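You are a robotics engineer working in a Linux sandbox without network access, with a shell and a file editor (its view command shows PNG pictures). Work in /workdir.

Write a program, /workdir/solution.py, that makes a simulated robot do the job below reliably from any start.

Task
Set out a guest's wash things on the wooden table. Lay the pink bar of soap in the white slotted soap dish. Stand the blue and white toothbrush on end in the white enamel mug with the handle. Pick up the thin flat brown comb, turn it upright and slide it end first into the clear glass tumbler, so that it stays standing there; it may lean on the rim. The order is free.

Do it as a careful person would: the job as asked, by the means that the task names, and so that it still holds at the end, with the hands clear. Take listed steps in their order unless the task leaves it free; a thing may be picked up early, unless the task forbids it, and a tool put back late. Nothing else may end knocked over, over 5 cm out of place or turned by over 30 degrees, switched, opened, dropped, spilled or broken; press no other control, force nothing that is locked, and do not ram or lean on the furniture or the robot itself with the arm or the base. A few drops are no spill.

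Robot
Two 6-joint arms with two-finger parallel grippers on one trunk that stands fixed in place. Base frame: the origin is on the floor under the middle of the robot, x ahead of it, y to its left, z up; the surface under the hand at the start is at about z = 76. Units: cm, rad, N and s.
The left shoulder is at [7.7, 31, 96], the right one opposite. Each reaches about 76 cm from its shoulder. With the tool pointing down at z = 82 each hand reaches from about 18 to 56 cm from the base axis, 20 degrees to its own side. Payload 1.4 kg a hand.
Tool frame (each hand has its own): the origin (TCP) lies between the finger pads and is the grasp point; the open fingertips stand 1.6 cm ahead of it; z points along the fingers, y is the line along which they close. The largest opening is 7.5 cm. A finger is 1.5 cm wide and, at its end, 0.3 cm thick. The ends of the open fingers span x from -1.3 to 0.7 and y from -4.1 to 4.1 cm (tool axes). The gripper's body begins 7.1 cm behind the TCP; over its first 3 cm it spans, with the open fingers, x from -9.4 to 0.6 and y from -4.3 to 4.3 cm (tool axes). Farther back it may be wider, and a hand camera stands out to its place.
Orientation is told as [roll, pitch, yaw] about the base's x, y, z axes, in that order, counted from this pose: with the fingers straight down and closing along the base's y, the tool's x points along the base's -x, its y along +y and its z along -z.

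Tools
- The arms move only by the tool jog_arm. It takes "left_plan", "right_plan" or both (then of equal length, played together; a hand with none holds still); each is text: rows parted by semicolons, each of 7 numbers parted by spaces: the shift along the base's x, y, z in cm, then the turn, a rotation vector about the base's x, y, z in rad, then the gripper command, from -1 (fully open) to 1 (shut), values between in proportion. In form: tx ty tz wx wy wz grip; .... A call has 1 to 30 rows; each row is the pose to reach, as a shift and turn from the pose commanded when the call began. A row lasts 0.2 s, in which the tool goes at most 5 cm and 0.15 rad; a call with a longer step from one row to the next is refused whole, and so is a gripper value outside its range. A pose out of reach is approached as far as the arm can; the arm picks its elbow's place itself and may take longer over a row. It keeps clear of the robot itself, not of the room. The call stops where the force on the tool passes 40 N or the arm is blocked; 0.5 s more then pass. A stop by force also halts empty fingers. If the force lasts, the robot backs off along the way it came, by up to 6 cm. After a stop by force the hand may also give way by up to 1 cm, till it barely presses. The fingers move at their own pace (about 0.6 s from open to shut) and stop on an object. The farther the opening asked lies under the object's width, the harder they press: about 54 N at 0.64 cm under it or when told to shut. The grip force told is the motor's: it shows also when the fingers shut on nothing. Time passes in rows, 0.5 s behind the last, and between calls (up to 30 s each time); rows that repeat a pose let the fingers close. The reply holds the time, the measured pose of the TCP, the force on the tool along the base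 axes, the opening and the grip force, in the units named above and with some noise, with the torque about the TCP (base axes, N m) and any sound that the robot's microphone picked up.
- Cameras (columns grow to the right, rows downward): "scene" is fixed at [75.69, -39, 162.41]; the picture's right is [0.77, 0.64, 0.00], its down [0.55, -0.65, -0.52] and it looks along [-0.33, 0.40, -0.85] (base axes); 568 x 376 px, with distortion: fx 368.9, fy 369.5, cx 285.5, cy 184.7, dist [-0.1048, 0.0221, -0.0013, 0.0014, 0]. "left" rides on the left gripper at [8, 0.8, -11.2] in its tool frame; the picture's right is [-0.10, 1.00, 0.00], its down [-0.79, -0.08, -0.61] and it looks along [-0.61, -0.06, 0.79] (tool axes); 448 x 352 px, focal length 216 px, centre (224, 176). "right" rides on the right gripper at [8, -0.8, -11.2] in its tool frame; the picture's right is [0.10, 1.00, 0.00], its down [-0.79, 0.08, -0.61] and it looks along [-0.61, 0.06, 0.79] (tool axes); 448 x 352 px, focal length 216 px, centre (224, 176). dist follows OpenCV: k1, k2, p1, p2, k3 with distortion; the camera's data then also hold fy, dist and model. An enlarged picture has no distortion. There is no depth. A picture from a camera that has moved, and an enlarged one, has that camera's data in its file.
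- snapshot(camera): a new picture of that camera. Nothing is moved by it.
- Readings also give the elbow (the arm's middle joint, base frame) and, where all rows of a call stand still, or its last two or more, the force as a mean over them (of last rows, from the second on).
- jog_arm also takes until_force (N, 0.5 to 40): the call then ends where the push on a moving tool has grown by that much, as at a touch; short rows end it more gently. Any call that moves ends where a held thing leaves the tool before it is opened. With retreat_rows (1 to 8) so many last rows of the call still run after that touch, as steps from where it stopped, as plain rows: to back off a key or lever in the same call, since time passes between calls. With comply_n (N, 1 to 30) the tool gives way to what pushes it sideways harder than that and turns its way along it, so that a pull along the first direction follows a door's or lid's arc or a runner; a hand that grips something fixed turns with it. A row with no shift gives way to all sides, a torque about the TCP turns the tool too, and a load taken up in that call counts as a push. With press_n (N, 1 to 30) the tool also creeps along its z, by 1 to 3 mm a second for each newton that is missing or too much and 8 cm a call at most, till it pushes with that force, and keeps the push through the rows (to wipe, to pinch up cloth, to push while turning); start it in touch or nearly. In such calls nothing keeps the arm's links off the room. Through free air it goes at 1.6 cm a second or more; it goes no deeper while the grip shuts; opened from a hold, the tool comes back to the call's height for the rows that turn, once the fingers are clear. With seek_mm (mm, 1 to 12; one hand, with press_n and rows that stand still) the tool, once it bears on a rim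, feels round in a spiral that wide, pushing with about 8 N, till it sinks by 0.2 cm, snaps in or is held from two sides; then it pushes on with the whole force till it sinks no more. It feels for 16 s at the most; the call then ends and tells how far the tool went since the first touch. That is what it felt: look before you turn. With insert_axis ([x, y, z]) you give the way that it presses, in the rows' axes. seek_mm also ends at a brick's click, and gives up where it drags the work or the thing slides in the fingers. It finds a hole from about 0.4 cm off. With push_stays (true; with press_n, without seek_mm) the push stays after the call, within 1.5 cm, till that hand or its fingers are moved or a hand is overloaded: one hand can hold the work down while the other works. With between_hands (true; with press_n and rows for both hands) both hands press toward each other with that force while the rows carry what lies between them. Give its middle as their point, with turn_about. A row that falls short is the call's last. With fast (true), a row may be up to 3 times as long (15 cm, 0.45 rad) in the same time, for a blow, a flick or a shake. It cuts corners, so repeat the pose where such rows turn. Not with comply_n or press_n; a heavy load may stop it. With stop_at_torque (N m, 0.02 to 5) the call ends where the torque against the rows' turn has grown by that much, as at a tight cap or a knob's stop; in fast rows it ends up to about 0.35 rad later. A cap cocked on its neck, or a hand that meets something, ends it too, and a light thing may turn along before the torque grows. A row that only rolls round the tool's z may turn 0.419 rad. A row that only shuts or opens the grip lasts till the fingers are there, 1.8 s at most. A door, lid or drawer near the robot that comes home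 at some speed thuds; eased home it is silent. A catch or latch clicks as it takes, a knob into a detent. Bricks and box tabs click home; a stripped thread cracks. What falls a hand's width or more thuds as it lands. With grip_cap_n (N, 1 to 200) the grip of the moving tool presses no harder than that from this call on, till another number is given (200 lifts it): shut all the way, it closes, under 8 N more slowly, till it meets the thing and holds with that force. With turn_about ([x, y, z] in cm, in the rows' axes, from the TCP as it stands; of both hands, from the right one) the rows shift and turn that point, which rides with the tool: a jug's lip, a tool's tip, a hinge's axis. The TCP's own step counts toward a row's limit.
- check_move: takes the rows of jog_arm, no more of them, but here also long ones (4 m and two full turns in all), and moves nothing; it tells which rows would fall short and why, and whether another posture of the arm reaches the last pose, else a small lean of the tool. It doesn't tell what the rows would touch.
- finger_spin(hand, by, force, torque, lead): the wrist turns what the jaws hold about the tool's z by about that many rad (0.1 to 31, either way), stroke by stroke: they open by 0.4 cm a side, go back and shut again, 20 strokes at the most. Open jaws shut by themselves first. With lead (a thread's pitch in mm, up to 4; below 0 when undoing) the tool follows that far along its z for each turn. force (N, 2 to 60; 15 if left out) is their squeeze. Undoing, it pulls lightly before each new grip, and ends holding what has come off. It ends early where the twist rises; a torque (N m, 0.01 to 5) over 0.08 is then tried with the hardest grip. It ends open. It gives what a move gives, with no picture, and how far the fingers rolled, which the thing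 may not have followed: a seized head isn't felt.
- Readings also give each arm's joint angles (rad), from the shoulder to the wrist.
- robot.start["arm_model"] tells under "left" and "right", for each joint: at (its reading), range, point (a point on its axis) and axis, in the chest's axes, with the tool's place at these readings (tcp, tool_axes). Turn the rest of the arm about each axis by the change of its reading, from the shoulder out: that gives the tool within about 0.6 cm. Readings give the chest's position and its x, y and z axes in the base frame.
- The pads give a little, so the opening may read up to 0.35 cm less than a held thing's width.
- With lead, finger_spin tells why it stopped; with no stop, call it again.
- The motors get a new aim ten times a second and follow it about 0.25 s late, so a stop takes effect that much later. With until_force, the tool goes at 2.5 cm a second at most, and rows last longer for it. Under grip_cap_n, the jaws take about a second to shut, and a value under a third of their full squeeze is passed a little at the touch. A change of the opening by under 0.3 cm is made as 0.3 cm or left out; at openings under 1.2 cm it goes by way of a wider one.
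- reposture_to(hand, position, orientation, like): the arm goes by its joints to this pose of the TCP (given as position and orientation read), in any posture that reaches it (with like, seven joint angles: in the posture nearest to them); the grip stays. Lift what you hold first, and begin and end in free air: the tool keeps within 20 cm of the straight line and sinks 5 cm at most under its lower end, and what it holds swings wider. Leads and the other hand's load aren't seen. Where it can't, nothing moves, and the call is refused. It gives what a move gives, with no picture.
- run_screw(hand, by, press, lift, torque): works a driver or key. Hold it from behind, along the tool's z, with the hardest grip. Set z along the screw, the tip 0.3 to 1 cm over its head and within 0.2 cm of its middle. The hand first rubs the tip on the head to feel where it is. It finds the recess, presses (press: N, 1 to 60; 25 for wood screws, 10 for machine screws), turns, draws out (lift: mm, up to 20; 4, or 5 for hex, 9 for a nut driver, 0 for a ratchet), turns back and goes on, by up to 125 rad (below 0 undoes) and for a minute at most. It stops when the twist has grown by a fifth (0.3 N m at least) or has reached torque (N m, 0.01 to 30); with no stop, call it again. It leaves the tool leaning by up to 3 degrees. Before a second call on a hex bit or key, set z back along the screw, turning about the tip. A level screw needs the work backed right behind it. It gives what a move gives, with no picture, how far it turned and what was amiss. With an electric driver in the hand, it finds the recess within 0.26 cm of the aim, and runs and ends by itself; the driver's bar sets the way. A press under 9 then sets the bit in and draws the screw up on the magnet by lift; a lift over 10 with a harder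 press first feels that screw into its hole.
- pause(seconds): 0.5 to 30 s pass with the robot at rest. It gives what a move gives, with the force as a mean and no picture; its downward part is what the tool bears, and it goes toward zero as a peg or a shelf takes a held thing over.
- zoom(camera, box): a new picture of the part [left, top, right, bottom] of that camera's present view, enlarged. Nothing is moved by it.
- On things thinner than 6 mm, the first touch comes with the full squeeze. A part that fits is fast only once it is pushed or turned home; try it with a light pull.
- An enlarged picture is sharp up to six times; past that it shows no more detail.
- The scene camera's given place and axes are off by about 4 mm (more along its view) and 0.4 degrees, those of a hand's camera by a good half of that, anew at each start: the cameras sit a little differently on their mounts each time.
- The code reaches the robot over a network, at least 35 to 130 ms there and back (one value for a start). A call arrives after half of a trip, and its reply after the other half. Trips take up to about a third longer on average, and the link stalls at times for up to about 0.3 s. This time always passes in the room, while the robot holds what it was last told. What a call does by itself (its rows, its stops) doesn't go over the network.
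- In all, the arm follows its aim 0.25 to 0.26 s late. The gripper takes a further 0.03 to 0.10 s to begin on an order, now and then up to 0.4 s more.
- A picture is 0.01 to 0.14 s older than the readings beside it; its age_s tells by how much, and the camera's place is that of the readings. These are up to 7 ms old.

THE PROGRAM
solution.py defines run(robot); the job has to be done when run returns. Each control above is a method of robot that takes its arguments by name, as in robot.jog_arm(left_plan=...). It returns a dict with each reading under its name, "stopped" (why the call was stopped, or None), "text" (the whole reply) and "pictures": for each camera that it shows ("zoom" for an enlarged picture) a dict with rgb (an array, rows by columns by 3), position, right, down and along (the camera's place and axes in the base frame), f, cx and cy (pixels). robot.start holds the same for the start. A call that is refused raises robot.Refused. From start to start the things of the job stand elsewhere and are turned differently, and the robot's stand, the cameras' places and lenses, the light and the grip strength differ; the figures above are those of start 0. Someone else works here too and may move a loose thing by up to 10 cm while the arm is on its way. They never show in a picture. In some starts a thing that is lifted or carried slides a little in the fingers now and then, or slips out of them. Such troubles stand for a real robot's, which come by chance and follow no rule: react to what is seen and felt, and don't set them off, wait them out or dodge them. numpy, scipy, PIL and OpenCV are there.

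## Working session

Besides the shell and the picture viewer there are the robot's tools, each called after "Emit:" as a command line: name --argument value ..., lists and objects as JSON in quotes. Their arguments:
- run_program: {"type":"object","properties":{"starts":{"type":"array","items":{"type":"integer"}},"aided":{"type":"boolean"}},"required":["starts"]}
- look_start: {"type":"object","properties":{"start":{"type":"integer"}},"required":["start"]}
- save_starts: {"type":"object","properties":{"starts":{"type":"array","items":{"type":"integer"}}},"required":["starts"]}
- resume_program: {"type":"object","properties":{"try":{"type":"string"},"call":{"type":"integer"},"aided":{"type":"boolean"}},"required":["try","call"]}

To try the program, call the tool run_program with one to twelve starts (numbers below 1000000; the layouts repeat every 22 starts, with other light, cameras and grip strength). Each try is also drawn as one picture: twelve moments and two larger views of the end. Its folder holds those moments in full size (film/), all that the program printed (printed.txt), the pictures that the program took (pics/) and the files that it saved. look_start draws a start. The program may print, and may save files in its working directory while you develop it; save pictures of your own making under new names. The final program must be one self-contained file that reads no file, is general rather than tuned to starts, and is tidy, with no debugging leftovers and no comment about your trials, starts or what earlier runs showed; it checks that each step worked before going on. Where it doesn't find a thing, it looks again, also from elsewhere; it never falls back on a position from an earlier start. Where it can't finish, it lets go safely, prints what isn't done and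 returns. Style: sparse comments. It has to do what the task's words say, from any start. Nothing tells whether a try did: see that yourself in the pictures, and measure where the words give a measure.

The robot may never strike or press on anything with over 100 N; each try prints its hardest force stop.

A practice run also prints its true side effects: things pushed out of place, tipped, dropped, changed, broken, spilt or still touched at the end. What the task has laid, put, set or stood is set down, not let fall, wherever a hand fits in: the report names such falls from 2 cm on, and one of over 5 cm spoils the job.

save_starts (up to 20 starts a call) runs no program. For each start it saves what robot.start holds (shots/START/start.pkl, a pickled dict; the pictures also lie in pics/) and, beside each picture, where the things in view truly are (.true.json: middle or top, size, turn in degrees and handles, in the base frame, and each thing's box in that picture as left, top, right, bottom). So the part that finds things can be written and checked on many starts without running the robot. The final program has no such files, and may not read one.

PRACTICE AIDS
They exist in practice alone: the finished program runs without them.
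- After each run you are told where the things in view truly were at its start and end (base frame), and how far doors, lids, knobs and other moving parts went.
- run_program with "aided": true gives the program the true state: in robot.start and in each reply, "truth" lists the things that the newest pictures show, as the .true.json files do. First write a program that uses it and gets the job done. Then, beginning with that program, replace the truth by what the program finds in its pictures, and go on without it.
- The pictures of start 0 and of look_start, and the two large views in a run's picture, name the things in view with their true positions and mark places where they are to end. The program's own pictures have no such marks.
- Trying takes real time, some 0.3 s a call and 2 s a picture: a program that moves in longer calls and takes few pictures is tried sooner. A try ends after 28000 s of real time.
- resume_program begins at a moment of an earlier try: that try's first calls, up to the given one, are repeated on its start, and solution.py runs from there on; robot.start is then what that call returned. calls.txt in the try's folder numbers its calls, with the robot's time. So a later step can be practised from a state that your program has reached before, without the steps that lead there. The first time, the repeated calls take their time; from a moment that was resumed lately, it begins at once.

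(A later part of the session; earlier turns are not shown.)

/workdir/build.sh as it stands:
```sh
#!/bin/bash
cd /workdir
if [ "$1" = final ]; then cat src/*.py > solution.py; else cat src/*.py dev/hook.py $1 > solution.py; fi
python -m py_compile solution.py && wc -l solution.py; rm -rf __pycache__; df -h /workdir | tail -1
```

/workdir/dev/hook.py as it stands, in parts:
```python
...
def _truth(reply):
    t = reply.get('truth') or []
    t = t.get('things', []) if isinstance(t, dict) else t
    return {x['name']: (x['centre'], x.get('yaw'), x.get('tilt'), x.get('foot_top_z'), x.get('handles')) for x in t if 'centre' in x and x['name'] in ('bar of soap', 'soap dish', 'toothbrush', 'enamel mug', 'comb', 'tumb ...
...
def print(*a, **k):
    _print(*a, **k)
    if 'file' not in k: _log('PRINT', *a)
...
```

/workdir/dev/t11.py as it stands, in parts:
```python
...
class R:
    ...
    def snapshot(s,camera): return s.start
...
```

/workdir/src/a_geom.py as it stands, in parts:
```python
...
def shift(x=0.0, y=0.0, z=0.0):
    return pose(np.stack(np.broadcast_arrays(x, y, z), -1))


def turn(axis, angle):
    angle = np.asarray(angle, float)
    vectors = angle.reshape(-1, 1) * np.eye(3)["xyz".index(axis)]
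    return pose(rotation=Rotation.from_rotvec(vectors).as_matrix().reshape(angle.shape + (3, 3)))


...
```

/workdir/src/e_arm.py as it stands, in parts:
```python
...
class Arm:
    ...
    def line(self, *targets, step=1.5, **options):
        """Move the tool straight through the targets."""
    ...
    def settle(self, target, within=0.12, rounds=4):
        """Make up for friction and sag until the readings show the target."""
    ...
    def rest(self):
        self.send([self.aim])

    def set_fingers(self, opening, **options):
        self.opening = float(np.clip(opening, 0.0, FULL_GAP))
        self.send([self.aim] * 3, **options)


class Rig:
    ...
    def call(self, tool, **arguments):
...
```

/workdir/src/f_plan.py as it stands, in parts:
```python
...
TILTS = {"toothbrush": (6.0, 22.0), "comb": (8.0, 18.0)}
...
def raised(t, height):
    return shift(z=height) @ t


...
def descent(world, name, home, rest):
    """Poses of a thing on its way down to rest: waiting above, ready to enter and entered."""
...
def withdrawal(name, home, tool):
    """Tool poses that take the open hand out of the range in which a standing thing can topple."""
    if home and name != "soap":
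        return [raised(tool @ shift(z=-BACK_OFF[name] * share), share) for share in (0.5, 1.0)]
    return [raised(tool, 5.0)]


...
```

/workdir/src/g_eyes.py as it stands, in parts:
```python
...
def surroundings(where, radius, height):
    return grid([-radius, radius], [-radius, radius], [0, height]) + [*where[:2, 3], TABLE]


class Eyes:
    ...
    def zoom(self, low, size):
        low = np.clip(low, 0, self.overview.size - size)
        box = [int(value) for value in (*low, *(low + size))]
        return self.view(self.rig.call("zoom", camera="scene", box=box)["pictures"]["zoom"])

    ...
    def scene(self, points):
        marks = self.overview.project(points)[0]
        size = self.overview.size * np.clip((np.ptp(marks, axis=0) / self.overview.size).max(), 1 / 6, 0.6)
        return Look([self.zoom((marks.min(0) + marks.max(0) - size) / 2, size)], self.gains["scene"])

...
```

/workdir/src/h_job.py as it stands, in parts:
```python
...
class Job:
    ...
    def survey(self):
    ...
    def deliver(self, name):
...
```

```bash
cd /workdir && rm -rf dev/src_bak5 && cp -r src dev/src_bak5 && cat > dev/lean.py <<'E'

# ======== lean experiment
_D=[0.0]; _W=[None]
TILTS["toothbrush"]=(_TILT, _TILT+0.01)
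_rests=rests
def rests(name, home):
    p,c=_rests(name,home)
    if name!='toothbrush': return p,c
    c=np.where(c%1.5>0.01, 50, c)
    return p@shift(-9.5)@turn('z',np.radians(_D[0]))@shift(9.5),c
_sd=Job.set_down
def _mysd(self,name,way):
    _W[0]=(way,way.arm.load); _sd(self,name,way)
Job.set_down=_mysd
Job.confirm=lambda self,name,close=None,likely=False: not likely
def run(robot):
    job=Job(robot); job.survey(); out=[]
    for d in (0,2.5,-2.5,5,-5,7.5,-7.5):
        _D[0]=d; job.done.clear(); job.deliver('toothbrush')
        way,load=_W[0]; arm=way.arm
        job.rig.call('pause',seconds=3)
        job.eyes.scene(surroundings(job.things['mug'],12,20)); t=job.rig._truth.get('toothbrush')
        out.append('%g:%s/%s'%(d,t and t[2],t and t[0][2]))
        if not t or t[0][2]<85 or not way.home: break
        target=way.rest@way.grip
        arm.opening=4.0; arm.line(withdrawal('toothbrush','mug',target)[0],target); arm.settle(target,0.2,2)
        arm.set_fingers(0.0,grip_cap_n=45); arm.load=load; job.things.pop('toothbrush')
        arm.line(raised(target,3),descent(job.world,'toothbrush','mug',way.rest)[0]@way.grip)
    print('TILT',_TILT,*out)
E
(echo; echo "_TILT=11.0"; cat dev/lean.py) > dev/lean_run.py && ./build.sh dev/lean_run.py
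```

```text
1835 solution.py
/dev/vda        252G  6.9G   75G   9% /
```

Emit:
run_program --starts '[200,208,113,132,20]' --aided true

```text
start 200: the program ran to its end; ended at 105 s after 61 calls; force stops 0; side effects: none; picture: runs/028_start200/film.png
truly, at the start (base frame, cm): bar of soap middle [43.4, 6.9, 77.5], turned -95.0 degrees; soap dish top [54.7, -1.6, 77.0], turned 116.0 degrees; toothbrush middle [27.0, -37.2, 76.8], turned -53.0 degrees; comb middle [32.7, -4.2, 76.2], turned 107.0 degrees; tumbler top [28.3, -19.3, 77.2], turned -98.0 degrees; tumbler middle [28.3, -19.3, 80.6], turned -98.0 degrees; sponge middle [50.0, 37.0, 77.6]; nail brush middle [48.0, 49.0, 77.7], turned -15.0 degrees; enamel mug middle [52.2, -35.9, 80.0], turned 142.0 degrees; wipes pack flap middle [37.7, -55.3, 79.7], turned to -0.0 degrees (shut 0.0, open 176.0); wipes pack middle [37.7, -55.3, 77.8], turned -170.0 degrees; wet wipe middle [37.8, -55.8, 78.3], its own corners [[45.8, -49.2, 78.3], [28.0, -52.2, 78.3], [28.7, -55.9, 78.4], [46.4, -52.9, 78.4]], 66% lying open; waste tub middle [63.0, 55.0, 81.3], turned -90.0 degrees; soap dish middle [54.7, -1.6, 77.2], turned 116.0 degrees
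truly, at the end (base frame, cm): bar of soap middle [43.4, 6.9, 77.5], turned -95.0 degrees; soap dish top [54.7, -1.6, 77.0], turned 116.0 degrees; toothbrush middle [55.9, -36.2, 83.7], turned 13.0 degrees; comb middle [32.7, -4.2, 76.2], turned 107.0 degrees; enamel mug middle [52.2, -35.9, 80.0], turned 142.0 degrees; wipes pack flap middle [37.7, -55.3, 79.7], turned to -0.0 degrees (shut 0.0, open 176.0); wet wipe middle [37.8, -55.8, 78.3], its own corners [[45.8, -49.2, 78.3], [28.0, -52.2, 78.3], [28.7, -55.9, 78.4], [46.4, -52.9, 78.4]], 66% lying open; wipes pack middle [37.7, -55.3, 77.8], turned -170.0 degrees; tumbler middle [28.3, -19.3, 80.6], turned -98.0 degrees; bottle cap middle [79.0, -44.7, 93.2], turned -90.0 degrees; tall lotion bottle middle [79.0, -44.7, 84.6], turned -90.0 degrees; bottle cap middle [80.4, -35.9, 92.0], turned -88.0 degrees; body wash bottle lid middle [78.9, -54.8, 88.9], turned to -0.0 degrees (shut 0.0, open 150.0); slim lotion bottle middle [80.4, -35.9, 84.0], turned -88.0 degrees; shampoo bottle lid middle [80.4, -26.6, 91.5], turned to -0.0 degrees (shut 0.0, open 150.0); body wash bottle middle [78.9, -54.8, 82.1], turned -89.0 degrees
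truly, parts that move: wipes pack flap turns from 0 (shut) to 176 (open) degrees: -0 at the start, -0 to -0 on the way, -0 at the end; shampoo bottle lid turns from 0 (shut) to 150 (open) degrees: -0 at the start, -0 to -0 on the way, -0 at the end; body wash bottle lid turns from 0 (shut) to 150 (open) degrees: -0 at the start, -0 to -0 on the way, -0 at the end
TILT 11.0 0:47/83.7

start 208: the program ran to its end; ended at 110 s after 64 calls; force stops 0; side effects: none; picture: runs/028_start208/film.png
truly, at the start (base frame, cm): bar of soap middle [60.1, 24.5, 77.5], turned 117.0 degrees; soap dish top [58.6, 0.8, 77.0], turned 127.0 degrees; toothbrush middle [23.9, -25.1, 76.8], turned -13.0 degrees; comb middle [31.8, 3.3, 76.2], turned -85.0 degrees; tumbler top [44.3, 4.4, 77.2], turned -18.0 degrees; nail brush middle [48.0, 49.0, 77.7], turned -15.0 degrees; tumbler middle [44.3, 4.4, 80.6], turned -18.0 degrees; sponge middle [50.0, 37.0, 77.6]; enamel mug middle [56.3, -28.2, 80.0], turned 174.0 degrees; soap dish middle [58.6, 0.8, 77.2], turned 127.0 degrees; waste tub middle [63.0, 55.0, 81.3], turned -90.0 degrees
truly, at the end (base frame, cm): bar of soap middle [60.1, 24.5, 77.5], turned 117.0 degrees; soap dish top [58.6, 0.8, 77.0], turned 127.0 degrees; toothbrush middle [60.5, -28.5, 83.7], turned -15.0 degrees; comb middle [31.8, 3.3, 76.2], turned -85.0 degrees; enamel mug middle [56.3, -28.2, 80.0], turned 174.0 degrees; shampoo bottle lid middle [80.3, -26.6, 91.5], turned to -0.0 degrees (shut 0.0, open 150.0); bottle cap middle [80.4, -35.9, 92.0], turned -88.0 degrees; bottle cap middle [80.1, -16.2, 92.4], turned -87.0 degrees; wipes pack flap middle [37.7, -55.3, 79.7], turned to -0.0 degrees (shut 0.0, open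 176.0); shampoo bottle middle [80.3, -26.6, 83.3], turned -88.0 degrees; bottle cap middle [79.0, -44.7, 93.2], turned -90.0 degrees; soap dish middle [58.6, 0.8, 77.2], turned 127.0 degrees; wipes pack middle [37.7, -55.4, 77.8], turned -170.0 degrees; wet wipe middle [37.8, -55.8, 78.3], its own corners [[45.8, -49.2, 78.3], [28.0, -52.2, 78.3], [28.7, -55.9, 78.4], [46.4, -52.9, 78.4]], 66% lying open; slim lotion bottle middle [80.4, -35.9, 84.0], turned -88.0 degrees; tumbler middle [44.3, 4.4, 80.6], turned -18.0 degrees
truly, parts that move: wipes pack flap turns from 0 (shut) to 176 (open) degrees: -0 at the start, -0 to -0 on the way, -0 at the end; soap pump slides from 0 (shut) to 13 (open) mm: -0 at the start, -0 to -0 on the way, -0 at the end; shampoo bottle lid turns from 0 (shut) to 150 (open) degrees: -0 at the start, -0 to -0 on the way, -0 at the end; body wash bottle lid turns from 0 (shut) to 150 (open) degrees: -0 at the start, -0 to -0 on the way, -0 at the end
TILT 11.0 0:48/83.7

start 113: the program ran to its end; ended at 482 s after 239 calls; force stops 0; side effects: none; picture: runs/028_start113/film.png
truly, at the start (base frame, cm): bar of soap middle [51.7, 10.5, 77.5], turned -121.0 degrees; soap dish top [58.9, -2.3, 77.0], turned 16.0 degrees; toothbrush middle [24.9, -35.1, 76.8], turned 116.0 degrees; comb middle [25.7, 9.3, 76.2], turned 152.0 degrees; tumbler top [29.2, -16.8, 77.2], turned 10.0 degrees; tumbler middle [29.2, -16.8, 80.6], turned 10.0 degrees; nail brush middle [48.0, 49.0, 77.7], turned -15.0 degrees; sponge middle [50.0, 37.0, 77.6]; enamel mug middle [62.2, -24.2, 80.0], turned 95.0 degrees; wipes pack flap middle [37.7, -55.3, 79.7], turned to -0.0 degrees (shut 0.0, open 176.0); wipes pack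 middle [37.7, -55.4, 77.8], turned -170.0 degrees; wet wipe middle [37.8, -55.8, 78.3], its own corners [[45.8, -49.2, 78.3], [28.0, -52.2, 78.3], [28.7, -55.9, 78.4], [46.4, -52.9, 78.4]], 66% lying open; waste tub middle [63.0, 55.0, 81.3], turned -90.0 degrees; soap dish middle [58.9, -2.3, 77.2], turned 16.0 degrees
truly, at the end (base frame, cm): bar of soap middle [51.7, 10.5, 77.5], turned -121.0 degrees; soap dish top [58.9, -2.3, 77.0], turned 16.0 degrees; toothbrush middle [64.6, -24.0, 83.8], turned 51.0 degrees; comb middle [25.7, 9.3, 76.2], turned 152.0 degrees; wipes pack flap middle [37.7, -55.3, 79.7], turned to -0.0 degrees (shut 0.0, open 176.0); wet wipe middle [37.8, -55.8, 78.3], its own corners [[45.8, -49.2, 78.3], [28.0, -52.2, 78.3], [28.7, -55.9, 78.4], [46.4, -52.9, 78.4]], 66% lying open; wipes pack middle [37.7, -55.4, 77.8], turned -170.0 degrees; tumbler middle [29.2, -16.8, 80.6], turned 10.0 degrees
truly, parts that move: wipes pack flap turns from 0 (shut) to 176 (open) degrees: -0 at the start, -0 to -0 on the way, -0 at the end; shampoo bottle lid turns from 0 (shut) to 150 (open) degrees: -0 at the start, -0 to -0 on the way, -0 at the end; body wash bottle lid turns from 0 (shut) to 150 (open) degrees: -0 at the start, -0 to -0 on the way, -0 at the end
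Trouble: the toothbrush is not where it was.
Trouble: the toothbrush has slipped out.
Trouble: the toothbrush was not found.
TILT 11.0 0:80/85.8 2.5:80/85.8 -2.5:80/85.8 5:80/85.6 -5:50/83.8

start 132: the program ran to its end; ended at 240 s after 151 calls; force stops 0; side effects: none; picture: runs/028_start132/film.png
truly, at the start (base frame, cm): bar of soap middle [58.4, 22.8, 77.5], turned -79.0 degrees; soap dish top [61.2, 0.7, 77.0], turned -6.0 degrees; toothbrush middle [39.5, -26.6, 76.8], turned -84.0 degrees; mug top [58.5, -27.4, 76.4], turned -179.0 degrees; comb middle [34.1, 13.7, 76.2], turned 7.0 degrees; tumbler middle [35.6, -2.4, 80.6], turned -108.0 degrees; enamel mug middle [57.0, -27.4, 80.0], turned -179.0 degrees; nail brush middle [53.0, 54.0, 77.7], turned -15.0 degrees; sponge middle [55.0, 42.0, 77.6]; wipes pack flap middle [42.7, -50.3, 79.7], turned to -0.0 degrees (shut 0.0, open 176.0); wipes pack middle [42.7, -50.4, 77.8], turned -170.0 degrees; wet wipe middle [42.8, -50.8, 78.3], its own corners [[50.8, -44.2, 78.3], [33.0, -47.2, 78.3], [33.7, -50.9, 78.4], [51.4, -47.9, 78.4]], 66% lying open; soap dish middle [61.2, 0.7, 77.2], turned -6.0 degrees
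truly, at the end (base frame, cm): bar of soap middle [58.4, 22.8, 77.5], turned -79.0 degrees; soap dish top [61.2, 0.7, 77.0], turned -6.0 degrees; toothbrush middle [61.3, -28.6, 83.8], turned -40.0 degrees; mug top [58.9, -27.4, 76.4], turned -180.0 degrees; comb middle [34.1, 13.7, 76.2], turned 7.0 degrees; enamel mug middle [57.4, -27.4, 80.0], turned -180.0 degrees; wipes pack flap middle [42.7, -50.3, 79.7], turned to -0.0 degrees (shut 0.0, open 176.0); wipes pack middle [42.7, -50.4, 77.8], turned -170.0 degrees; wet wipe middle [42.8, -50.8, 78.3], its own corners [[50.8, -44.2, 78.3], [33.0, -47.2, 78.3], [33.7, -50.9, 78.4], [51.4, -47.9, 78.4]], 66% lying open; tumbler middle [35.6, -2.4, 80.6], turned -108.0 degrees; soap dish middle [61.2, 0.7, 77.2], turned -6.0 degrees; shampoo bottle lid middle [85.3, -21.6, 91.5], turned to -0.0 degrees (shut 0.0, open 150.0); bottle cap middle [85.4, -30.9, 92.0], turned -88.0 degrees; bottle cap middle [84.0, -39.7, 93.2], turned -90.0 degrees; shampoo bottle middle [85.3, -21.6, 83.3], turned -88.0 degrees; slim lotion bottle middle [85.4, -30.9, 84.0], turned -88.0 degrees
truly, parts that move: wipes pack flap turns from 0 (shut) to 176 (open) degrees: -0 at the start, -0 to -0 on the way, -0 at the end; shampoo bottle lid turns from 0 (shut) to 150 (open) degrees: -0 at the start, -0 to -0 on the way, -0 at the end; body wash bottle lid turns from 0 (shut) to 150 (open) degrees: -0 at the start, -0 to -0 on the way, -0 at the end
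TILT 11.0 0:80/85.8 2.5:79/85.8 -2.5:79/85.8 5:78/85.8 -5:48/83.8

start 20: the program ran to its end; ended at 110 s after 63 calls; force stops 0; side effects: none; picture: runs/028_start20/film.png
truly, at the start (base frame, cm): bar of soap middle [53.4, 15.1, 77.5], turned -103.0 degrees; soap dish top [58.2, 1.0, 77.0], turned 12.0 degrees; toothbrush middle [25.3, -20.4, 76.8], turned 38.0 degrees; comb middle [40.6, -10.4, 76.2], turned 68.0 degrees; sponge middle [50.0, 42.0, 77.6]; nail brush middle [48.0, 54.0, 77.7], turned -15.0 degrees; tumbler middle [51.7, -12.2, 80.6], turned -99.0 degrees; enamel mug middle [53.3, -31.6, 80.0], turned -155.0 degrees; wipes pack flap middle [37.7, -50.3, 79.7], turned to -0.0 degrees (shut 0.0, open 176.0); wipes pack middle [37.7, -50.4, 77.8], turned -170.0 degrees; wet wipe middle [37.8, -50.8, 78.3], its own corners [[45.8, -44.2, 78.3], [28.0, -47.2, 78.3], [28.7, -50.9, 78.4], [46.4, -47.9, 78.4]], 66% lying open; soap dish middle [58.2, 1.0, 77.2], turned 12.0 degrees
truly, at the end (base frame, cm): bar of soap middle [53.4, 15.1, 77.5], turned -103.0 degrees; soap dish top [58.2, 1.0, 77.0], turned 12.0 degrees; toothbrush middle [57.0, -32.2, 83.7], turned -27.0 degrees; comb middle [40.6, -10.4, 76.2], turned 68.0 degrees; enamel mug middle [53.3, -31.6, 80.0], turned -155.0 degrees; tumbler middle [51.7, -12.2, 80.6], turned -99.0 degrees; wipes pack flap middle [37.7, -50.3, 79.7], turned to -0.0 degrees (shut 0.0, open 176.0); wipes pack middle [37.7, -50.4, 77.8], turned -170.0 degrees; wet wipe middle [37.8, -50.8, 78.3], its own corners [[45.8, -44.2, 78.3], [28.0, -47.2, 78.3], [28.7, -50.9, 78.4], [46.4, -47.9, 78.4]], 66% lying open; shampoo bottle lid middle [80.3, -21.6, 91.5], turned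 to -0.0 degrees (shut 0.0, open 150.0); bottle cap middle [80.4, -30.9, 92.0], turned -88.0 degrees; soap dish middle [58.2, 1.0, 77.2], turned 12.0 degrees; bottle cap middle [79.0, -39.7, 93.2], turned -90.0 degrees; shampoo bottle middle [80.3, -21.6, 83.3], turned -88.0 degrees; slim lotion bottle middle [80.4, -30.9, 84.0], turned -88.0 degrees; bottle cap middle [80.1, -11.2, 92.4], turned -87.0 degrees
truly, parts that move: wipes pack flap turns from 0 (shut) to 176 (open) degrees: -0 at the start, -0 to -0 on the way, -0 at the end; shampoo bottle lid turns from 0 (shut) to 150 (open) degrees: -0 at the start, -0 to -0 on the way, -0 at the end; body wash bottle lid turns from 0 (shut) to 150 (open) degrees: -0 at the start, -0 to -0 on the way, -0 at the end
TILT 11.0 0:47/83.7
```

```bash
cd /workdir && sed -i 's/(0,2.5,-2.5,5,-5,7.5,-7.5)/(0,1.5,-1.5,3,-3,4.5,-4.5)/' dev/lean.py && (echo; echo "_TILT=7.5"; cat dev/lean.py) > dev/lean_run.py && ./build.sh dev/lean_run.py; for s in 200 208 20 132; do grep "fit_in_hand toothbrush" runs/028_start$s/log.txt | head -2 | cut -c1-150; grep "search mug" runs/028_start$s/log.txt | tail -1; grep -B1 -A1 "d=\[0. 0. 0.\].*gap [34]" runs/028_start$s/log.txt | grep "#" | head -1 | cut -c1-150;  done
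```

```text
1835 solution.py
/dev/vda        252G  7.0G   75G   9% /
fit_in_hand toothbrush 0.59 n2 d=[-0.1  0.1  0.   0.7  1.4 -0.5] at [ 55.6 -35.9  96.4] tilt 78 | true ([54.8, -36.1, 96.4], 79) (1.4s)
fit_in_hand toothbrush 0.29 n2 d=[ 0.   0.   0.   0.3  2.  -0.9] at [ 57.2 -35.4  85.9] tilt 77 | true ([56.3, -35.6, 85.8], 80) (1.3s)
search mug 0.95 [ 53.92 -36.59   0.  ] (0.1s)
  #57 t97.7 r n3  d=[0. 0. 0.] tool=[ 56.67 -35.68  88.32] F=[-2.  0.  2.] gap 3.96 gf 0  
fit_in_hand toothbrush 0.58 n2 d=[ 0.4 -0.  -0.4  0.8 -0.8 -0.4] at [ 59.1 -27.6  95.6] tilt 79 | true ([58.7, -28.8, 95.4], 80) (1.2s)
fit_in_hand toothbrush 0.41 n2 d=[-0.2 -0.  -0.1 -0.3 -0.  -0. ] at [ 61.3 -27.6  85.7] tilt 79 | true ([61.0, -28.6, 85.8], 80) (1.1s)
search mug 1.05 [ 57.8  -27.11   0.  ] (0.1s)
  #60 t102.0 r n3  d=[0. 0. 0.] tool=[ 61.19 -27.61  88.42] F=[-2.  1.  2.] gap 4.03 gf 0  
fit_in_hand toothbrush 0.55 n2 d=[ 0.1 -0.  -0.1  0.4  1.4 -0.6] at [ 56.4 -31.6  95.7] tilt 77 | true ([55.9, -31.9, 95.4], 78) (1.2s)
fit_in_hand toothbrush 0.38 n2 d=[-0.1  0.1 -0.1  0.9 -0.8 -0.4] at [ 58.  -32.5  85.9] tilt 80 | true ([57.5, -32.5, 85.8], 80) (1.2s)
search mug 1.04 [ 54.92 -30.83   0.  ] (0.1s)
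  #59 t102.2 r n3  d=[0. 0. 0.] tool=[ 57.63 -32.31  88.54] F=[-2.  0.  1.] gap 3.98 gf 0  
fit_in_hand toothbrush 0.46 n2 d=[-0.  -0.1 -0.2 -0.   0.5 -0.5] at [ 60.6 -28.2  96.3] tilt 79 | true ([59.7, -28.1, 96.1], 79) (1.3s)
fit_in_hand toothbrush 0.36 n2 d=[ 0.1  0.1 -0.2 -0.4  0.5 -0.2] at [ 62.8 -27.7  85.5] tilt 78 | true ([61.8, -27.6, 85.8], 80) (1.2s)
search mug 0.78 [ 59.58 -27.62   0.  ] (0.1s)
  #65 t101.9 r n3  d=[0. 0. 0.] tool=[ 62.63 -27.81  88.09] F=[1. 0. 1.] gap 3.98 gf 0  
```

Emit:
run_program --starts '[200,208,20,132]' --aided true

```text
start 200: the program ran to its end; ended at 104 s after 62 calls; force stops 0; side effects: none; picture: runs/029_start200/film.png
truly, at the start (base frame, cm): bar of soap middle [43.4, 6.9, 77.5], turned -95.0 degrees; soap dish top [54.7, -1.6, 77.0], turned 116.0 degrees; toothbrush middle [27.0, -37.2, 76.8], turned -53.0 degrees; comb middle [32.7, -4.2, 76.2], turned 107.0 degrees; tumbler top [28.3, -19.3, 77.2], turned -98.0 degrees; tumbler middle [28.3, -19.3, 80.6], turned -98.0 degrees; sponge middle [50.0, 37.0, 77.6]; nail brush middle [48.0, 49.0, 77.7], turned -15.0 degrees; enamel mug middle [52.2, -35.9, 80.0], turned 142.0 degrees; wipes pack flap middle [37.7, -55.3, 79.7], turned to -0.0 degrees (shut 0.0, open 176.0); wipes pack middle [37.7, -55.3, 77.8], turned -170.0 degrees; wet wipe middle [37.8, -55.8, 78.3], its own corners [[45.8, -49.2, 78.3], [28.0, -52.2, 78.3], [28.7, -55.9, 78.4], [46.4, -52.9, 78.4]], 66% lying open; waste tub middle [63.0, 55.0, 81.3], turned -90.0 degrees; soap dish middle [54.7, -1.6, 77.2], turned 116.0 degrees
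truly, at the end (base frame, cm): bar of soap middle [43.4, 6.9, 77.5], turned -95.0 degrees; soap dish top [54.7, -1.6, 77.0], turned 116.0 degrees; toothbrush middle [53.3, -40.1, 83.2], turned -83.0 degrees; comb middle [32.7, -4.2, 76.2], turned 107.0 degrees; enamel mug middle [52.2, -35.9, 80.0], turned 142.0 degrees; wipes pack flap middle [37.7, -55.3, 79.7], turned to -0.0 degrees (shut 0.0, open 176.0); wet wipe middle [37.8, -55.8, 78.3], its own corners [[45.8, -49.2, 78.3], [28.0, -52.2, 78.3], [28.7, -55.9, 78.4], [46.4, -52.9, 78.4]], 66% lying open; wipes pack middle [37.7, -55.3, 77.8], turned -170.0 degrees; tumbler middle [28.3, -19.3, 80.6], turned -98.0 degrees; bottle cap middle [79.0, -44.7, 93.2], turned -90.0 degrees; tall lotion bottle middle [79.0, -44.7, 84.6], turned -90.0 degrees; bottle cap middle [80.4, -35.9, 92.0], turned -88.0 degrees; body wash bottle lid middle [78.9, -54.8, 88.9], turned to -0.0 degrees (shut 0.0, open 150.0); slim lotion bottle middle [80.4, -35.9, 84.0], turned -88.0 degrees; shampoo bottle lid middle [80.4, -26.6, 91.5], turned to -0.0 degrees (shut 0.0, open 150.0); body wash bottle middle [78.9, -54.8, 82.1], turned -89.0 degrees
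truly, parts that move: wipes pack flap turns from 0 (shut) to 176 (open) degrees: -0 at the start, -0 to -0 on the way, -0 at the end; shampoo bottle lid turns from 0 (shut) to 150 (open) degrees: -0 at the start, -0 to -0 on the way, -0 at the end; body wash bottle lid turns from 0 (shut) to 150 (open) degrees: -0 at the start, -0 to -0 on the way, -0 at the end
TILT 7.5 0:132/83.2

start 208: the program ran to its end; ended at 142 s after 84 calls; force stops 0; side effects: none; picture: runs/029_start208/film.png
truly, at the start (base frame, cm): bar of soap middle [60.1, 24.5, 77.5], turned 117.0 degrees; soap dish top [58.6, 0.8, 77.0], turned 127.0 degrees; toothbrush middle [23.9, -25.1, 76.8], turned -13.0 degrees; comb middle [31.8, 3.3, 76.2], turned -85.0 degrees; tumbler top [44.3, 4.4, 77.2], turned -18.0 degrees; nail brush middle [48.0, 49.0, 77.7], turned -15.0 degrees; tumbler middle [44.3, 4.4, 80.6], turned -18.0 degrees; sponge middle [50.0, 37.0, 77.6]; enamel mug middle [56.3, -28.2, 80.0], turned 174.0 degrees; soap dish middle [58.6, 0.8, 77.2], turned 127.0 degrees; waste tub middle [63.0, 55.0, 81.3], turned -90.0 degrees
truly, at the end (base frame, cm): bar of soap middle [60.1, 24.5, 77.5], turned 117.0 degrees; soap dish top [58.6, 0.8, 77.0], turned 127.0 degrees; toothbrush middle [55.3, -26.7, 83.3], turned 153.0 degrees; comb middle [31.8, 3.3, 76.2], turned -85.0 degrees; enamel mug middle [56.4, -28.2, 80.0], turned 175.0 degrees; shampoo bottle lid middle [80.3, -26.6, 91.5], turned to -0.0 degrees (shut 0.0, open 150.0); soap dish middle [58.6, 0.8, 77.2], turned 127.0 degrees; tumbler middle [44.3, 4.4, 80.6], turned -18.0 degrees; bottle cap middle [80.1, -16.2, 92.4], turned -87.0 degrees; bottle cap middle [80.4, -35.9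, 92.0], turned -88.0 degrees; shampoo bottle middle [80.3, -26.6, 83.3], turned -88.0 degrees; wide lotion bottle middle [80.1, -16.2, 84.2], turned -87.0 degrees; slim lotion bottle middle [80.4, -35.9, 84.0], turned -88.0 degrees; bottle cap middle [79.0, -44.7, 93.2], turned -90.0 degrees; wipes pack middle [37.7, -55.4, 77.8], turned -170.0 degrees; face wash tube middle [80.3, -7.8, 83.3], turned -82.0 degrees
truly, parts that move: wipes pack flap turns from 0 (shut) to 176 (open) degrees: -0 at the start, -0 to -0 on the way, -0 at the end; soap pump slides from 0 (shut) to 13 (open) mm: -0 at the start, -0 to -0 on the way, -0 at the end; shampoo bottle lid turns from 0 (shut) to 150 (open) degrees: -0 at the start, -0 to -0 on the way, -0 at the end; body wash bottle lid turns from 0 (shut) to 150 (open) degrees: -0 at the start, -0 to -0 on the way, -0 at the end
TILT 7.5 0:83/85.9 1.5:120/83.3

start 20: the program ran to its end; ended at 451 s after 241 calls; force stops 0; side effects: none; picture: runs/029_start20/film.png
truly, at the start (base frame, cm): bar of soap middle [53.4, 15.1, 77.5], turned -103.0 degrees; soap dish top [58.2, 1.0, 77.0], turned 12.0 degrees; toothbrush middle [25.3, -20.4, 76.8], turned 38.0 degrees; comb middle [40.6, -10.4, 76.2], turned 68.0 degrees; sponge middle [50.0, 42.0, 77.6]; nail brush middle [48.0, 54.0, 77.7], turned -15.0 degrees; tumbler middle [51.7, -12.2, 80.6], turned -99.0 degrees; enamel mug middle [53.3, -31.6, 80.0], turned -155.0 degrees; wipes pack flap middle [37.7, -50.3, 79.7], turned to -0.0 degrees (shut 0.0, open 176.0); wipes pack middle [37.7, -50.4, 77.8], turned -170.0 degrees; wet wipe middle [37.8, -50.8, 78.3], its own corners [[45.8, -44.2, 78.3], [28.0, -47.2, 78.3], [28.7, -50.9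, 78.4], [46.4, -47.9, 78.4]], 66% lying open; soap dish middle [58.2, 1.0, 77.2], turned 12.0 degrees
truly, at the end (base frame, cm): bar of soap middle [53.4, 15.1, 77.5], turned -103.0 degrees; soap dish top [58.2, 1.0, 77.0], turned 12.0 degrees; toothbrush middle [57.5, -31.1, 83.8], turned -13.0 degrees; comb middle [40.6, -10.4, 76.2], turned 68.0 degrees; wipes pack flap middle [37.7, -50.3, 79.7], turned to -0.0 degrees (shut 0.0, open 176.0); wet wipe middle [37.8, -50.8, 78.3], its own corners [[45.8, -44.2, 78.3], [28.0, -47.2, 78.3], [28.7, -50.9, 78.4], [46.4, -47.9, 78.4]], 66% lying open; wipes pack middle [37.7, -50.4, 77.8], turned -170.0 degrees; nail brush middle [48.0, 54.0, 77.7], turned -15.0 degrees
truly, parts that move: wipes pack flap turns from 0 (shut) to 176 (open) degrees: -0 at the start, -0 to -0 on the way, -0 at the end; shampoo bottle lid turns from 0 (shut) to 150 (open) degrees: -0 at the start, -0 to -0 on the way, -0 at the end; body wash bottle lid turns from 0 (shut) to 150 (open) degrees: -0 at the start, -0 to -0 on the way, -0 at the end
Trouble: the toothbrush is not where it was.
Trouble: the toothbrush has slipped out.
Trouble: the toothbrush was not found.
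TILT 7.5 0:83/85.9 1.5:83/85.9 -1.5:83/85.9 3:83/85.9 -3:113/91.7 4.5:48/83.8

start 132: the program crashed; ended at 136 s after 86 calls; force stops 0; side effects: none; picture: runs/029_start132/film.png
truly, at the start (base frame, cm): bar of soap middle [58.4, 22.8, 77.5], turned -79.0 degrees; soap dish top [61.2, 0.7, 77.0], turned -6.0 degrees; toothbrush middle [39.5, -26.6, 76.8], turned -84.0 degrees; mug top [58.5, -27.4, 76.4], turned -179.0 degrees; comb middle [34.1, 13.7, 76.2], turned 7.0 degrees; tumbler middle [35.6, -2.4, 80.6], turned -108.0 degrees; enamel mug middle [57.0, -27.4, 80.0], turned -179.0 degrees; nail brush middle [53.0, 54.0, 77.7], turned -15.0 degrees; sponge middle [55.0, 42.0, 77.6]; wipes pack flap middle [42.7, -50.3, 79.7], turned to -0.0 degrees (shut 0.0, open 176.0); wipes pack middle [42.7, -50.4, 77.8], turned -170.0 degrees; wet wipe middle [42.8, -50.8, 78.3], its own corners [[50.8, -44.2, 78.3], [33.0, -47.2, 78.3], [33.7, -50.9, 78.4], [51.4, -47.9, 78.4]], 66% lying open; soap dish middle [61.2, 0.7, 77.2], turned -6.0 degrees
truly, at the end (base frame, cm): bar of soap middle [58.4, 22.8, 77.5], turned -79.0 degrees; soap dish top [61.2, 0.7, 77.0], turned -6.0 degrees; toothbrush middle [61.2, -27.3, 83.7], turned -6.0 degrees; mug top [58.5, -27.4, 76.4], turned -179.0 degrees; comb middle [34.1, 13.7, 76.2], turned 7.0 degrees; enamel mug middle [57.0, -27.4, 80.0], turned -179.0 degrees; bottle cap middle [85.4, -30.9, 92.0], turned -88.0 degrees; shampoo bottle lid middle [85.3, -21.6, 91.5], turned to -0.0 degrees (shut 0.0, open 150.0); slim lotion bottle middle [85.4, -30.9, 84.0], turned -88.0 degrees; bottle cap middle [84.0, -39.7, 93.2], turned -90.0 degrees; shampoo bottle middle [85.3, -21.6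, 83.3], turned -88.0 degrees; tall lotion bottle middle [84.0, -39.7, 84.6], turned -90.0 degrees; bottle cap middle [85.1, -11.2, 92.4], turned -87.0 degrees; wide lotion bottle middle [85.1, -11.2, 84.2], turned -87.0 degrees; wipes pack flap middle [42.7, -50.3, 79.7], turned to -0.0 degrees (shut 0.0, open 176.0); soap dish middle [61.2, 0.7, 77.2], turned -6.0 degrees
truly, parts that move: wipes pack flap turns from 0 (shut) to 176 (open) degrees: -0 at the start, -0 to -0 on the way, -0 at the end; shampoo bottle lid turns from 0 (shut) to 150 (open) degrees: -0 at the start, -0 to -0 on the way, -0 at the end; body wash bottle lid turns from 0 (shut) to 150 (open) degrees: -0 at the start, -0 to -0 on the way, -0 at the end
Trouble: the toothbrush is not where it was.
Traceback (most recent call last):
  File "solution.py", line 1834, in run
    arm.line(raised(target,3),descent(job.world,'toothbrush','mug',way.rest)[0]@way.grip)
    ~~~~~~~~^^^^^^^^^^^^^^^^^^^^^^^^^^^^^^^^^^^^^^^^^^^^^^^^^^^^^^^^^^^^^^^^^^^^^^^^^^^^^
  File "solution.py", line 984, in line
    self.follow(path, step, **options)
    ~~~~~~~~~~~^^^^^^^^^^^^^^^^^^^^^^^
  File "solution.py", line 968, in follow
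    raise Stopped(f"the {self.name} arm was stopped: {self.rig.reading['stopped'] or 'out of reach'}")
<run_path>.Stopped: the right arm was stopped: stopped in row 4 (right hand): the held thing left the tool; the commanded pose is now the measured one
```

```bash
cd /workdir && grep -n "fit_in_hand\|PRINT\|plan ====\|gf 0  $" runs/029_start20/log.txt | grep -v "gap 7\.[45]" | sed -n '24,52p' | cut -c1-175
```

```text
126:fit_in_hand toothbrush 0.54 n2 d=[ 0.3  0.1  0.1 -0.2  0.3 -0.6] at [ 56.1 -31.2  95.3] tilt 82 | true ([55.6, -31.7, 95.4], 82) (1.3s)
139:fit_in_hand toothbrush 0.38 n2 d=[ 0.   0.  -0.1 -0.3 -0.5 -0.5] at [ 58.  -32.3  86.1] tilt 83 | true ([57.6, -32.5, 86.2], 83) (1.3s)
140:  #90 t153.0 r n3  d=[0. 0. 0.] tool=[ 57.6  -32.05  89.15] F=[-1.  1.  2.] gap 3.98 gf 0  
141:  #91 t156.3 r n13  d=[-11.66   7.16   7.12] tool=[ 45.95 -24.86  95.48] F=[ 4.  1. -1.] gap 3.98 gf 0  
145:  #95 t164.0 r n13  d=[11.87 -6.99 -6.71] tool=[ 57.2  -31.91  89.17] F=[-4.  0.  1.] gap 3.98 gf 0  
146:  #96 t165.1 r n2  d=[ 0.44 -0.15 -0.12] tool=[ 57.8  -32.03  89.21] F=[-1.  2.  2.] gap 3.98 gf 0  
147:  #97 t166.1 r n2  d=[-0.17 -0.03 -0.15] tool=[ 57.94 -32.11  89.4 ] F=[2. 1. 1.] gap 3.98 gf 0  
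151:plan ==== toothbrush 0.4 right flip0 lean -14 along 3.0 -> mug [ 57.82 -32.81  85.97] dn 68 (0.1s)
159:fit_in_hand toothbrush 0.55 n2 d=[ 0.6  0.   0.  -0.1  0.8 -0.2] at [ 55.5 -31.7  95.3] tilt 81 | true ([55.0, -31.9, 95.3], 82) (1.3s)
172:fit_in_hand toothbrush 0.41 n2 d=[ 0.   0.  -0.1 -0.1 -0.  -0.1] at [ 57.7 -32.8  86. ] tilt 82 | true ([57.2, -33.0, 86.0], 83) (1.3s)
173:  #112 t187.0 r n3  d=[0. 0. 0.] tool=[ 57.49 -32.84  89.56] F=[-0.  0.  1.] gap 3.98 gf 0  
174:  #113 t190.2 r n13  d=[-12.05   7.11   6.97] tool=[ 45.73 -25.76  95.7 ] F=[ 4.  0. -0.] gap 3.98 gf 0  
178:  #117 t197.6 r n13  d=[12.02 -6.9  -6.51] tool=[ 57.12 -32.6   89.67] F=[-4.  1.  1.] gap 3.98 gf 0  
179:  #118 t198.6 r n2  d=[ 0.33 -0.19 -0.12] tool=[ 57.64 -32.8   89.59] F=[-5. -0.  0.] gap 3.98 gf 0  
183:plan ==== toothbrush 0.5 right flip0 lean -13 along 3.5 -> mug [ 58.22 -32.17  85.96] dn 69 (0.1s)
191:fit_in_hand toothbrush 0.51 n2 d=[ 0.2 -0.  -0.  -0.3  0.4 -0.1] at [ 56.1 -31.   95.5] tilt 82 | true ([55.6, -31.4, 95.5], 82) (1.3s)
203:fit_in_hand toothbrush 0.41 n2 d=[ 0.1  0.  -0.1  0.  -0.2 -0.3] at [ 58.2 -32.   86.1] tilt 83 | true ([57.7, -32.2, 86.2], 83) (1.3s)
204:  #132 t217.8 r n3  d=[0. 0. 0.] tool=[ 58.09 -31.93  89.85] F=[-3.  0.  1.] gap 3.97 gf 0  
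205:  #133 t221.1 r n13  d=[-11.93   7.49   6.53] tool=[ 46.51 -24.32  95.88] F=[ 4.  1. -1.] gap 3.97 gf 0  
209:  #137 t228.4 r n13  d=[11.89 -7.2  -6.41] tool=[ 57.74 -31.73  89.74] F=[-4.  1.  1.] gap 3.97 gf 0  
210:  #138 t229.4 r n2  d=[ 0.34 -0.16 -0.02] tool=[ 58.28 -31.97  89.96] F=[-2.  0.  2.] gap 3.97 gf 0  
211:  #139 t230.5 r n2  d=[-0.21  0.07 -0.22] tool=[ 58.25 -31.92  89.9 ] F=[-2. -1.  1.] gap 3.97 gf 0  
215:plan ==== toothbrush 0.5 right flip0 lean -13 along 3.7 -> mug [ 57.73 -33.03  85.96] dn 70 (0.1s)
223:fit_in_hand toothbrush 0.52 n2 d=[ 0.5 -0.   0.  -0.2  1.2 -0.1] at [ 55.6 -31.7  95.4] tilt 81 | true ([55.1, -31.8, 95.4], 82) (1.3s)
236:fit_in_hand toothbrush 0.42 n2 d=[ 0.1  0.  -0.1  0.2 -0.5 -0.3] at [ 57.7 -32.9  85.9] tilt 83 | true ([57.2, -33.1, 86.0], 84) (1.4s)
237:  #154 t251.8 r n3  d=[0. 0. 0.] tool=[ 57.64 -33.18  90.09] F=[1. 0. 2.] gap 4.00 gf 0  
238:  #155 t255.0 r n13  d=[-12.17   7.28   6.64] tool=[ 45.54 -25.83  95.91] F=[ 3. -0. -1.] gap 4.00 gf 0  
242:  #159 t262.3 r n13  d=[12.12 -7.03 -6.11] tool=[ 57.19 -32.94  90.25] F=[-5.  0.  1.] gap 4.00 gf 0  
243:  #160 t263.4 r n2  d=[ 0.32 -0.25 -0.09] tool=[ 57.43 -33.25  90.22] F=[-3.  0.  1.] gap 4.00 gf 0  
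```

```bash
cd /workdir && sed -n '236,262p' runs/029_start20/log.txt | cut -c1-150 | grep -v "register\|settle"; python3 - <<'E'
import pickle
S=pickle.load(open('/workdir/runs/029_start20/shots.pkl','rb'))
print([(i,s['n'],s['kind'],s['truth'].get('toothbrush',[None])[0]) for i,s in enumerate(S) if 150<s['n']<170])
E
```

```text
fit_in_hand toothbrush 0.42 n2 d=[ 0.1  0.  -0.1  0.2 -0.5 -0.3] at [ 57.7 -32.9  85.9] tilt 83 | true ([57.2, -33.1, 86.0], 84) (1.4s)
  #154 t251.8 r n3  d=[0. 0. 0.] tool=[ 57.64 -33.18  90.09] F=[1. 0. 2.] gap 4.00 gf 0  
  #155 t255.0 r n13  d=[-12.17   7.28   6.64] tool=[ 45.54 -25.83  95.91] F=[ 3. -0. -1.] gap 4.00 gf 0  
hand [50] #156 right (0.1s)
scene [51] #158 scene (0.1s)
  #159 t262.3 r n13  d=[12.12 -7.03 -6.11] tool=[ 57.19 -32.94  90.25] F=[-5.  0.  1.] gap 4.00 gf 0  
  #160 t263.4 r n2  d=[ 0.32 -0.25 -0.09] tool=[ 57.43 -33.25  90.22] F=[-3.  0.  1.] gap 4.00 gf 0  
  #161 t266.0 r n3 {'grip_cap_n': 45} d=[0. 0. 0.] tool=[ 57.64 -33.25  90.34] F=[-2. -0.  1.] gap 0.00 gf 15  
  #162 t268.7 r n10  d=[-2.12  1.31 10.19] tool=[ 55.74 -32.01  99.43] F=[-1. -0. -3.] gap 0.00 gf 14  
plan ==== toothbrush 0.5 right flip0 lean -12 along 4.2 -> mug [ 58.49 -31.33  85.94] dn 71 (0.1s)
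  #163 t270.1 r n4  d=[ 0.82  1.8  -0.05] tool=[ 56.5  -30.44  99.85] F=[6. 1. 0.] gap 0.00 gf 14  
  #164 t271.2 r n2  d=[-0.08  0.17  0.39] tool=[ 56.48 -30.2  100.12] F=[ 5.  0. -0.] gap 0.00 gf 15  
hand [52] #165 right (0.1s)
scene [53] #166 scene (0.1s)
search mug 0.97 [ 54.99 -30.89   0.  ] (0.1s)
fit_in_hand toothbrush 0.13 n2 d=[ 1.1  0.   0.3 -0.   2.1  1.1] at [ 56.2 -30.4  94.8] tilt 80 | true ([57.5, -31.1, 83.8], 48) (1.4s)
watch [ 55.73 -30.7   87.96] False (0.1s)
fit_in_hand toothbrush 0.13 n2 d=[ 1.1  0.   0.3 -0.   2.1  1.1] at [ 56.2 -30.4  94.8] tilt 80 | true ([57.5, -31.1, 83.8], 48) (1.2s)
PRINT Trouble: the toothbrush has slipped out.
  #167 t275.2 l n1  d=[0. 0. 0.] tool=[  9.65  54.18 100.46] F=[2. 0. 0.] gap 7.50 gf 0  
  #168 t276.0 r n1  d=[0. 0. 0.] tool=[ 56.46 -30.19 100.11] F=[ 5.  1. -1.] gap 0.00 gf 15  
  #169 t277.9 r n3  d=[0. 0. 0.] tool=[ 56.46 -30.24 100.08] F=[-0.  0.  0.] gap 2.50 gf 0  
  #170 t279.7 r n6  d=[-2.43  0.89  3.46] tool=[ 53.84 -29.22 103.35] F=[ 1. -1. -3.] gap 2.50 gf 0  Traceback (most recent call last):
  File "<stdin>", line 2, in <module>
FileNotFoundError: [Errno 2] No such file or directory: '/workdir/runs/029_start20/shots.pkl'
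```

```bash
cd /workdir && ls runs/029_start20/pics | grep png | sed -n '50,66p' | tr '\n' ' '; sed -n '153,160p' runs/029_start20/calls.txt | cut -c1-100
```

```text
159_zoom.png 163_right.png 165_zoom.png 174_right.png 175_zoom.png 179_zoom.png 183_right.png 184_zoom.png 187_right.png 189_zoom.png 197_right.png 198_zoom.png 205_zoom.png 206_zoom.png 207_zoom.png 208_zoom.png 209_zoom.png 153 248.8 s zoom
154 251.8 s jog_arm
155 255.0 s jog_arm
156 255.2 s snapshot
157 258.9 s pause
158 259.0 s zoom
159 262.3 s jog_arm
160 263.4 s jog_arm
```

```bash
cd /workdir && ls runs/029_start20/pics | grep png | sed -n '44,54p' | tr '\n' ' '; python3 - <<'E'
import cv2,numpy as np,glob
fs=sorted(glob.glob('/workdir/runs/029_start20/pics/*.png'))
i=[k for k,f in enumerate(fs) if '159_zoom' in f][0]
ims=[cv2.resize(cv2.imread(f),(426,300)) for f in fs[i:i+3]]
cv2.imwrite('/workdir/dev/m.png',np.hstack(ims))
E
```

```text
140_right.png 142_zoom.png 150_right.png 151_zoom.png 155_zoom.png 158_right.png 159_zoom.png 163_right.png 165_zoom.png 174_right.png 175_zoom.png 
```

View /workdir/dev/m.png

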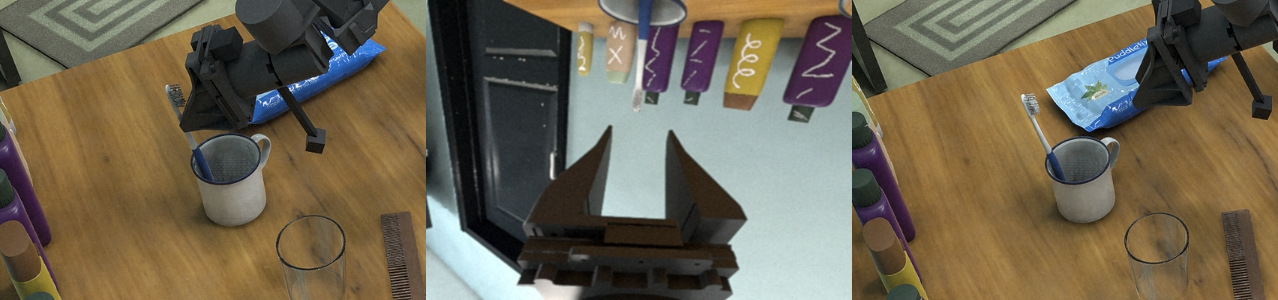

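```bash
cd /workdir && ls runs/029_start20/pics | grep "^16[35]\|^17[45]"; cat runs/029_start20/pics/165_zoom*.json | cut -c1-600; echo; cat runs/029_start20/printed.txt | tail -3; grep -n "gap 3.9[0-9] gf 0\|gap 4.0[0-9] gf 0" runs/029_start20/log.txt | grep "d=\[0. 0. 0.\]" | cut -c1-60
```

```text
163_right.json
163_right.png
165_zoom.json
165_zoom.png
174_right.json
174_right.png
175_zoom.json
175_zoom.png
{"position": [74.45, 53.4, 161.21], "right": [-0.8582, 0.5134, 0.0], "down": [0.3759, 0.6284, -0.681], "along": [-0.3496, -0.5844, -0.7322], "f": 1098.4, "cx": 559.7, "cy": 275.3, "age_s": 0.046}

Trouble: the toothbrush has slipped out.
Trouble: the toothbrush was not found.
TILT 7.5 0:83/85.9 1.5:83/85.9 -1.5:83/85.9 3:83/85.9 -3:113/91.7 4.5:48/83.8
60:  #40 t70.9 r n1  d=[0. 0. 0.] tool=[ 27.58 -18.76  84.86
109:  #70 t121.1 r n3  d=[0. 0. 0.] tool=[ 57.66 -32.35  88.
140:  #90 t153.0 r n3  d=[0. 0. 0.] tool=[ 57.6  -32.05  89.
173:  #112 t187.0 r n3  d=[0. 0. 0.] tool=[ 57.49 -32.84  89
204:  #132 t217.8 r n3  d=[0. 0. 0.] tool=[ 58.09 -31.93  89
237:  #154 t251.8 r n3  d=[0. 0. 0.] tool=[ 57.64 -33.18  90
```

```bash
cd /workdir && cat > solution.py <<'E'
def run(robot):
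    last=None
    for k in range(60):
        r=robot.zoom(camera="scene",box=[230,140,400,260]) if k<0 else robot.snapshot(camera="scene")
        t=r.get('truth'); tt=t.get('time_s') if isinstance(t,dict) else None
        t=t.get('things',[]) if isinstance(t,dict) else t
        b=[(x['centre'],x['tilt'],x['foot_top_z']) for x in t if x['name']=='toothbrush']
        if b!=last: print(k,r.get('time_s',tt),b)
        last=b
    print(r.get('time_s'))
E
```

```text
(no output)
```

Emit:
resume_program --try "029_start20" --call 156 --aided true

```text
start 20: the program ran to its end; ended at 263 s after 60 calls; force stops 0; side effects: toothbrush is still touched; picture: runs/030_start20/film.png
truly, at the start (base frame, cm): bar of soap middle [53.4, 15.1, 77.5], turned -103.0 degrees; soap dish top [58.2, 1.0, 77.0], turned 12.0 degrees; toothbrush middle [25.3, -20.4, 76.8], turned 38.0 degrees; comb middle [40.6, -10.4, 76.2], turned 68.0 degrees; sponge middle [50.0, 42.0, 77.6]; nail brush middle [48.0, 54.0, 77.7], turned -15.0 degrees; tumbler middle [51.7, -12.2, 80.6], turned -99.0 degrees; enamel mug middle [53.3, -31.6, 80.0], turned -155.0 degrees; wipes pack flap middle [37.7, -50.3, 79.7], turned to -0.0 degrees (shut 0.0, open 176.0); wipes pack middle [37.7, -50.4, 77.8], turned -170.0 degrees; wet wipe middle [37.8, -50.8, 78.3], its own corners [[45.8, -44.2, 78.3], [28.0, -47.2, 78.3], [28.7, -50.9, 78.4], [46.4, -47.9, 78.4]], 66% lying open; soap dish middle [58.2, 1.0, 77.2], turned 12.0 degrees
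truly, at the end (base frame, cm): bar of soap middle [53.4, 15.1, 77.5], turned -103.0 degrees; soap dish top [58.2, 1.0, 77.0], turned 12.0 degrees; toothbrush middle [47.9, -29.2, 91.7], turned 162.0 degrees; comb middle [40.6, -10.4, 76.2], turned 68.0 degrees; enamel mug middle [53.4, -31.7, 80.0], turned -156.0 degrees; tumbler middle [51.7, -12.2, 80.6], turned -99.0 degrees; wipes pack flap middle [37.7, -50.3, 79.7], turned to -0.0 degrees (shut 0.0, open 176.0); wipes pack middle [37.7, -50.4, 77.8], turned -170.0 degrees; wet wipe middle [37.8, -50.8, 78.3], its own corners [[45.8, -44.2, 78.3], [28.0, -47.2, 78.3], [28.7, -50.9, 78.4], [46.4, -47.9, 78.4]], 66% lying open; soap dish middle [58.2, 1.0, 77.2], turned 12.0 degrees; bottle cap middle [80.4, -30.9, 92.0], turned -88.0 degrees; shampoo bottle lid middle [80.3, -21.6, 91.5], turned to -0.0 degrees (shut 0.0, open 150.0); bottle cap middle [79.0, -39.7, 93.2], turned -90.0 degrees; slim lotion bottle middle [80.4, -30.9, 84.0], turned -88.0 degrees; shampoo bottle middle [80.3, -21.6, 83.3], turned -88.0 degrees; bottle cap middle [80.1, -11.2, 92.4], turned -87.0 degrees
truly, parts that move: wipes pack flap turns from 0 (shut) to 176 (open) degrees: -0 at the start, -0 to -0 on the way, -0 at the end; shampoo bottle lid turns from 0 (shut) to 150 (open) degrees: -0 at the start, -0 to -0 on the way, -0 at the end; body wash bottle lid turns from 0 (shut) to 150 (open) degrees: -0 at the start, -0 to -0 on the way, -0 at the end
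0 None [([48.0, -29.3, 91.7], 113, [82.6, 100.8])]
12 None [([48.0, -29.2, 91.7], 113, [82.6, 100.8])]
49 None [([47.9, -29.2, 91.7], 113, [82.6, 100.8])]
51 None [([47.9, -29.2, 91.7], 114, [82.6, 100.8])]
52 None [([47.9, -29.2, 91.7], 114, [82.6, 100.7])]
53 None [([47.9, -29.2, 91.7], 114, [82.7, 100.7])]
None
```

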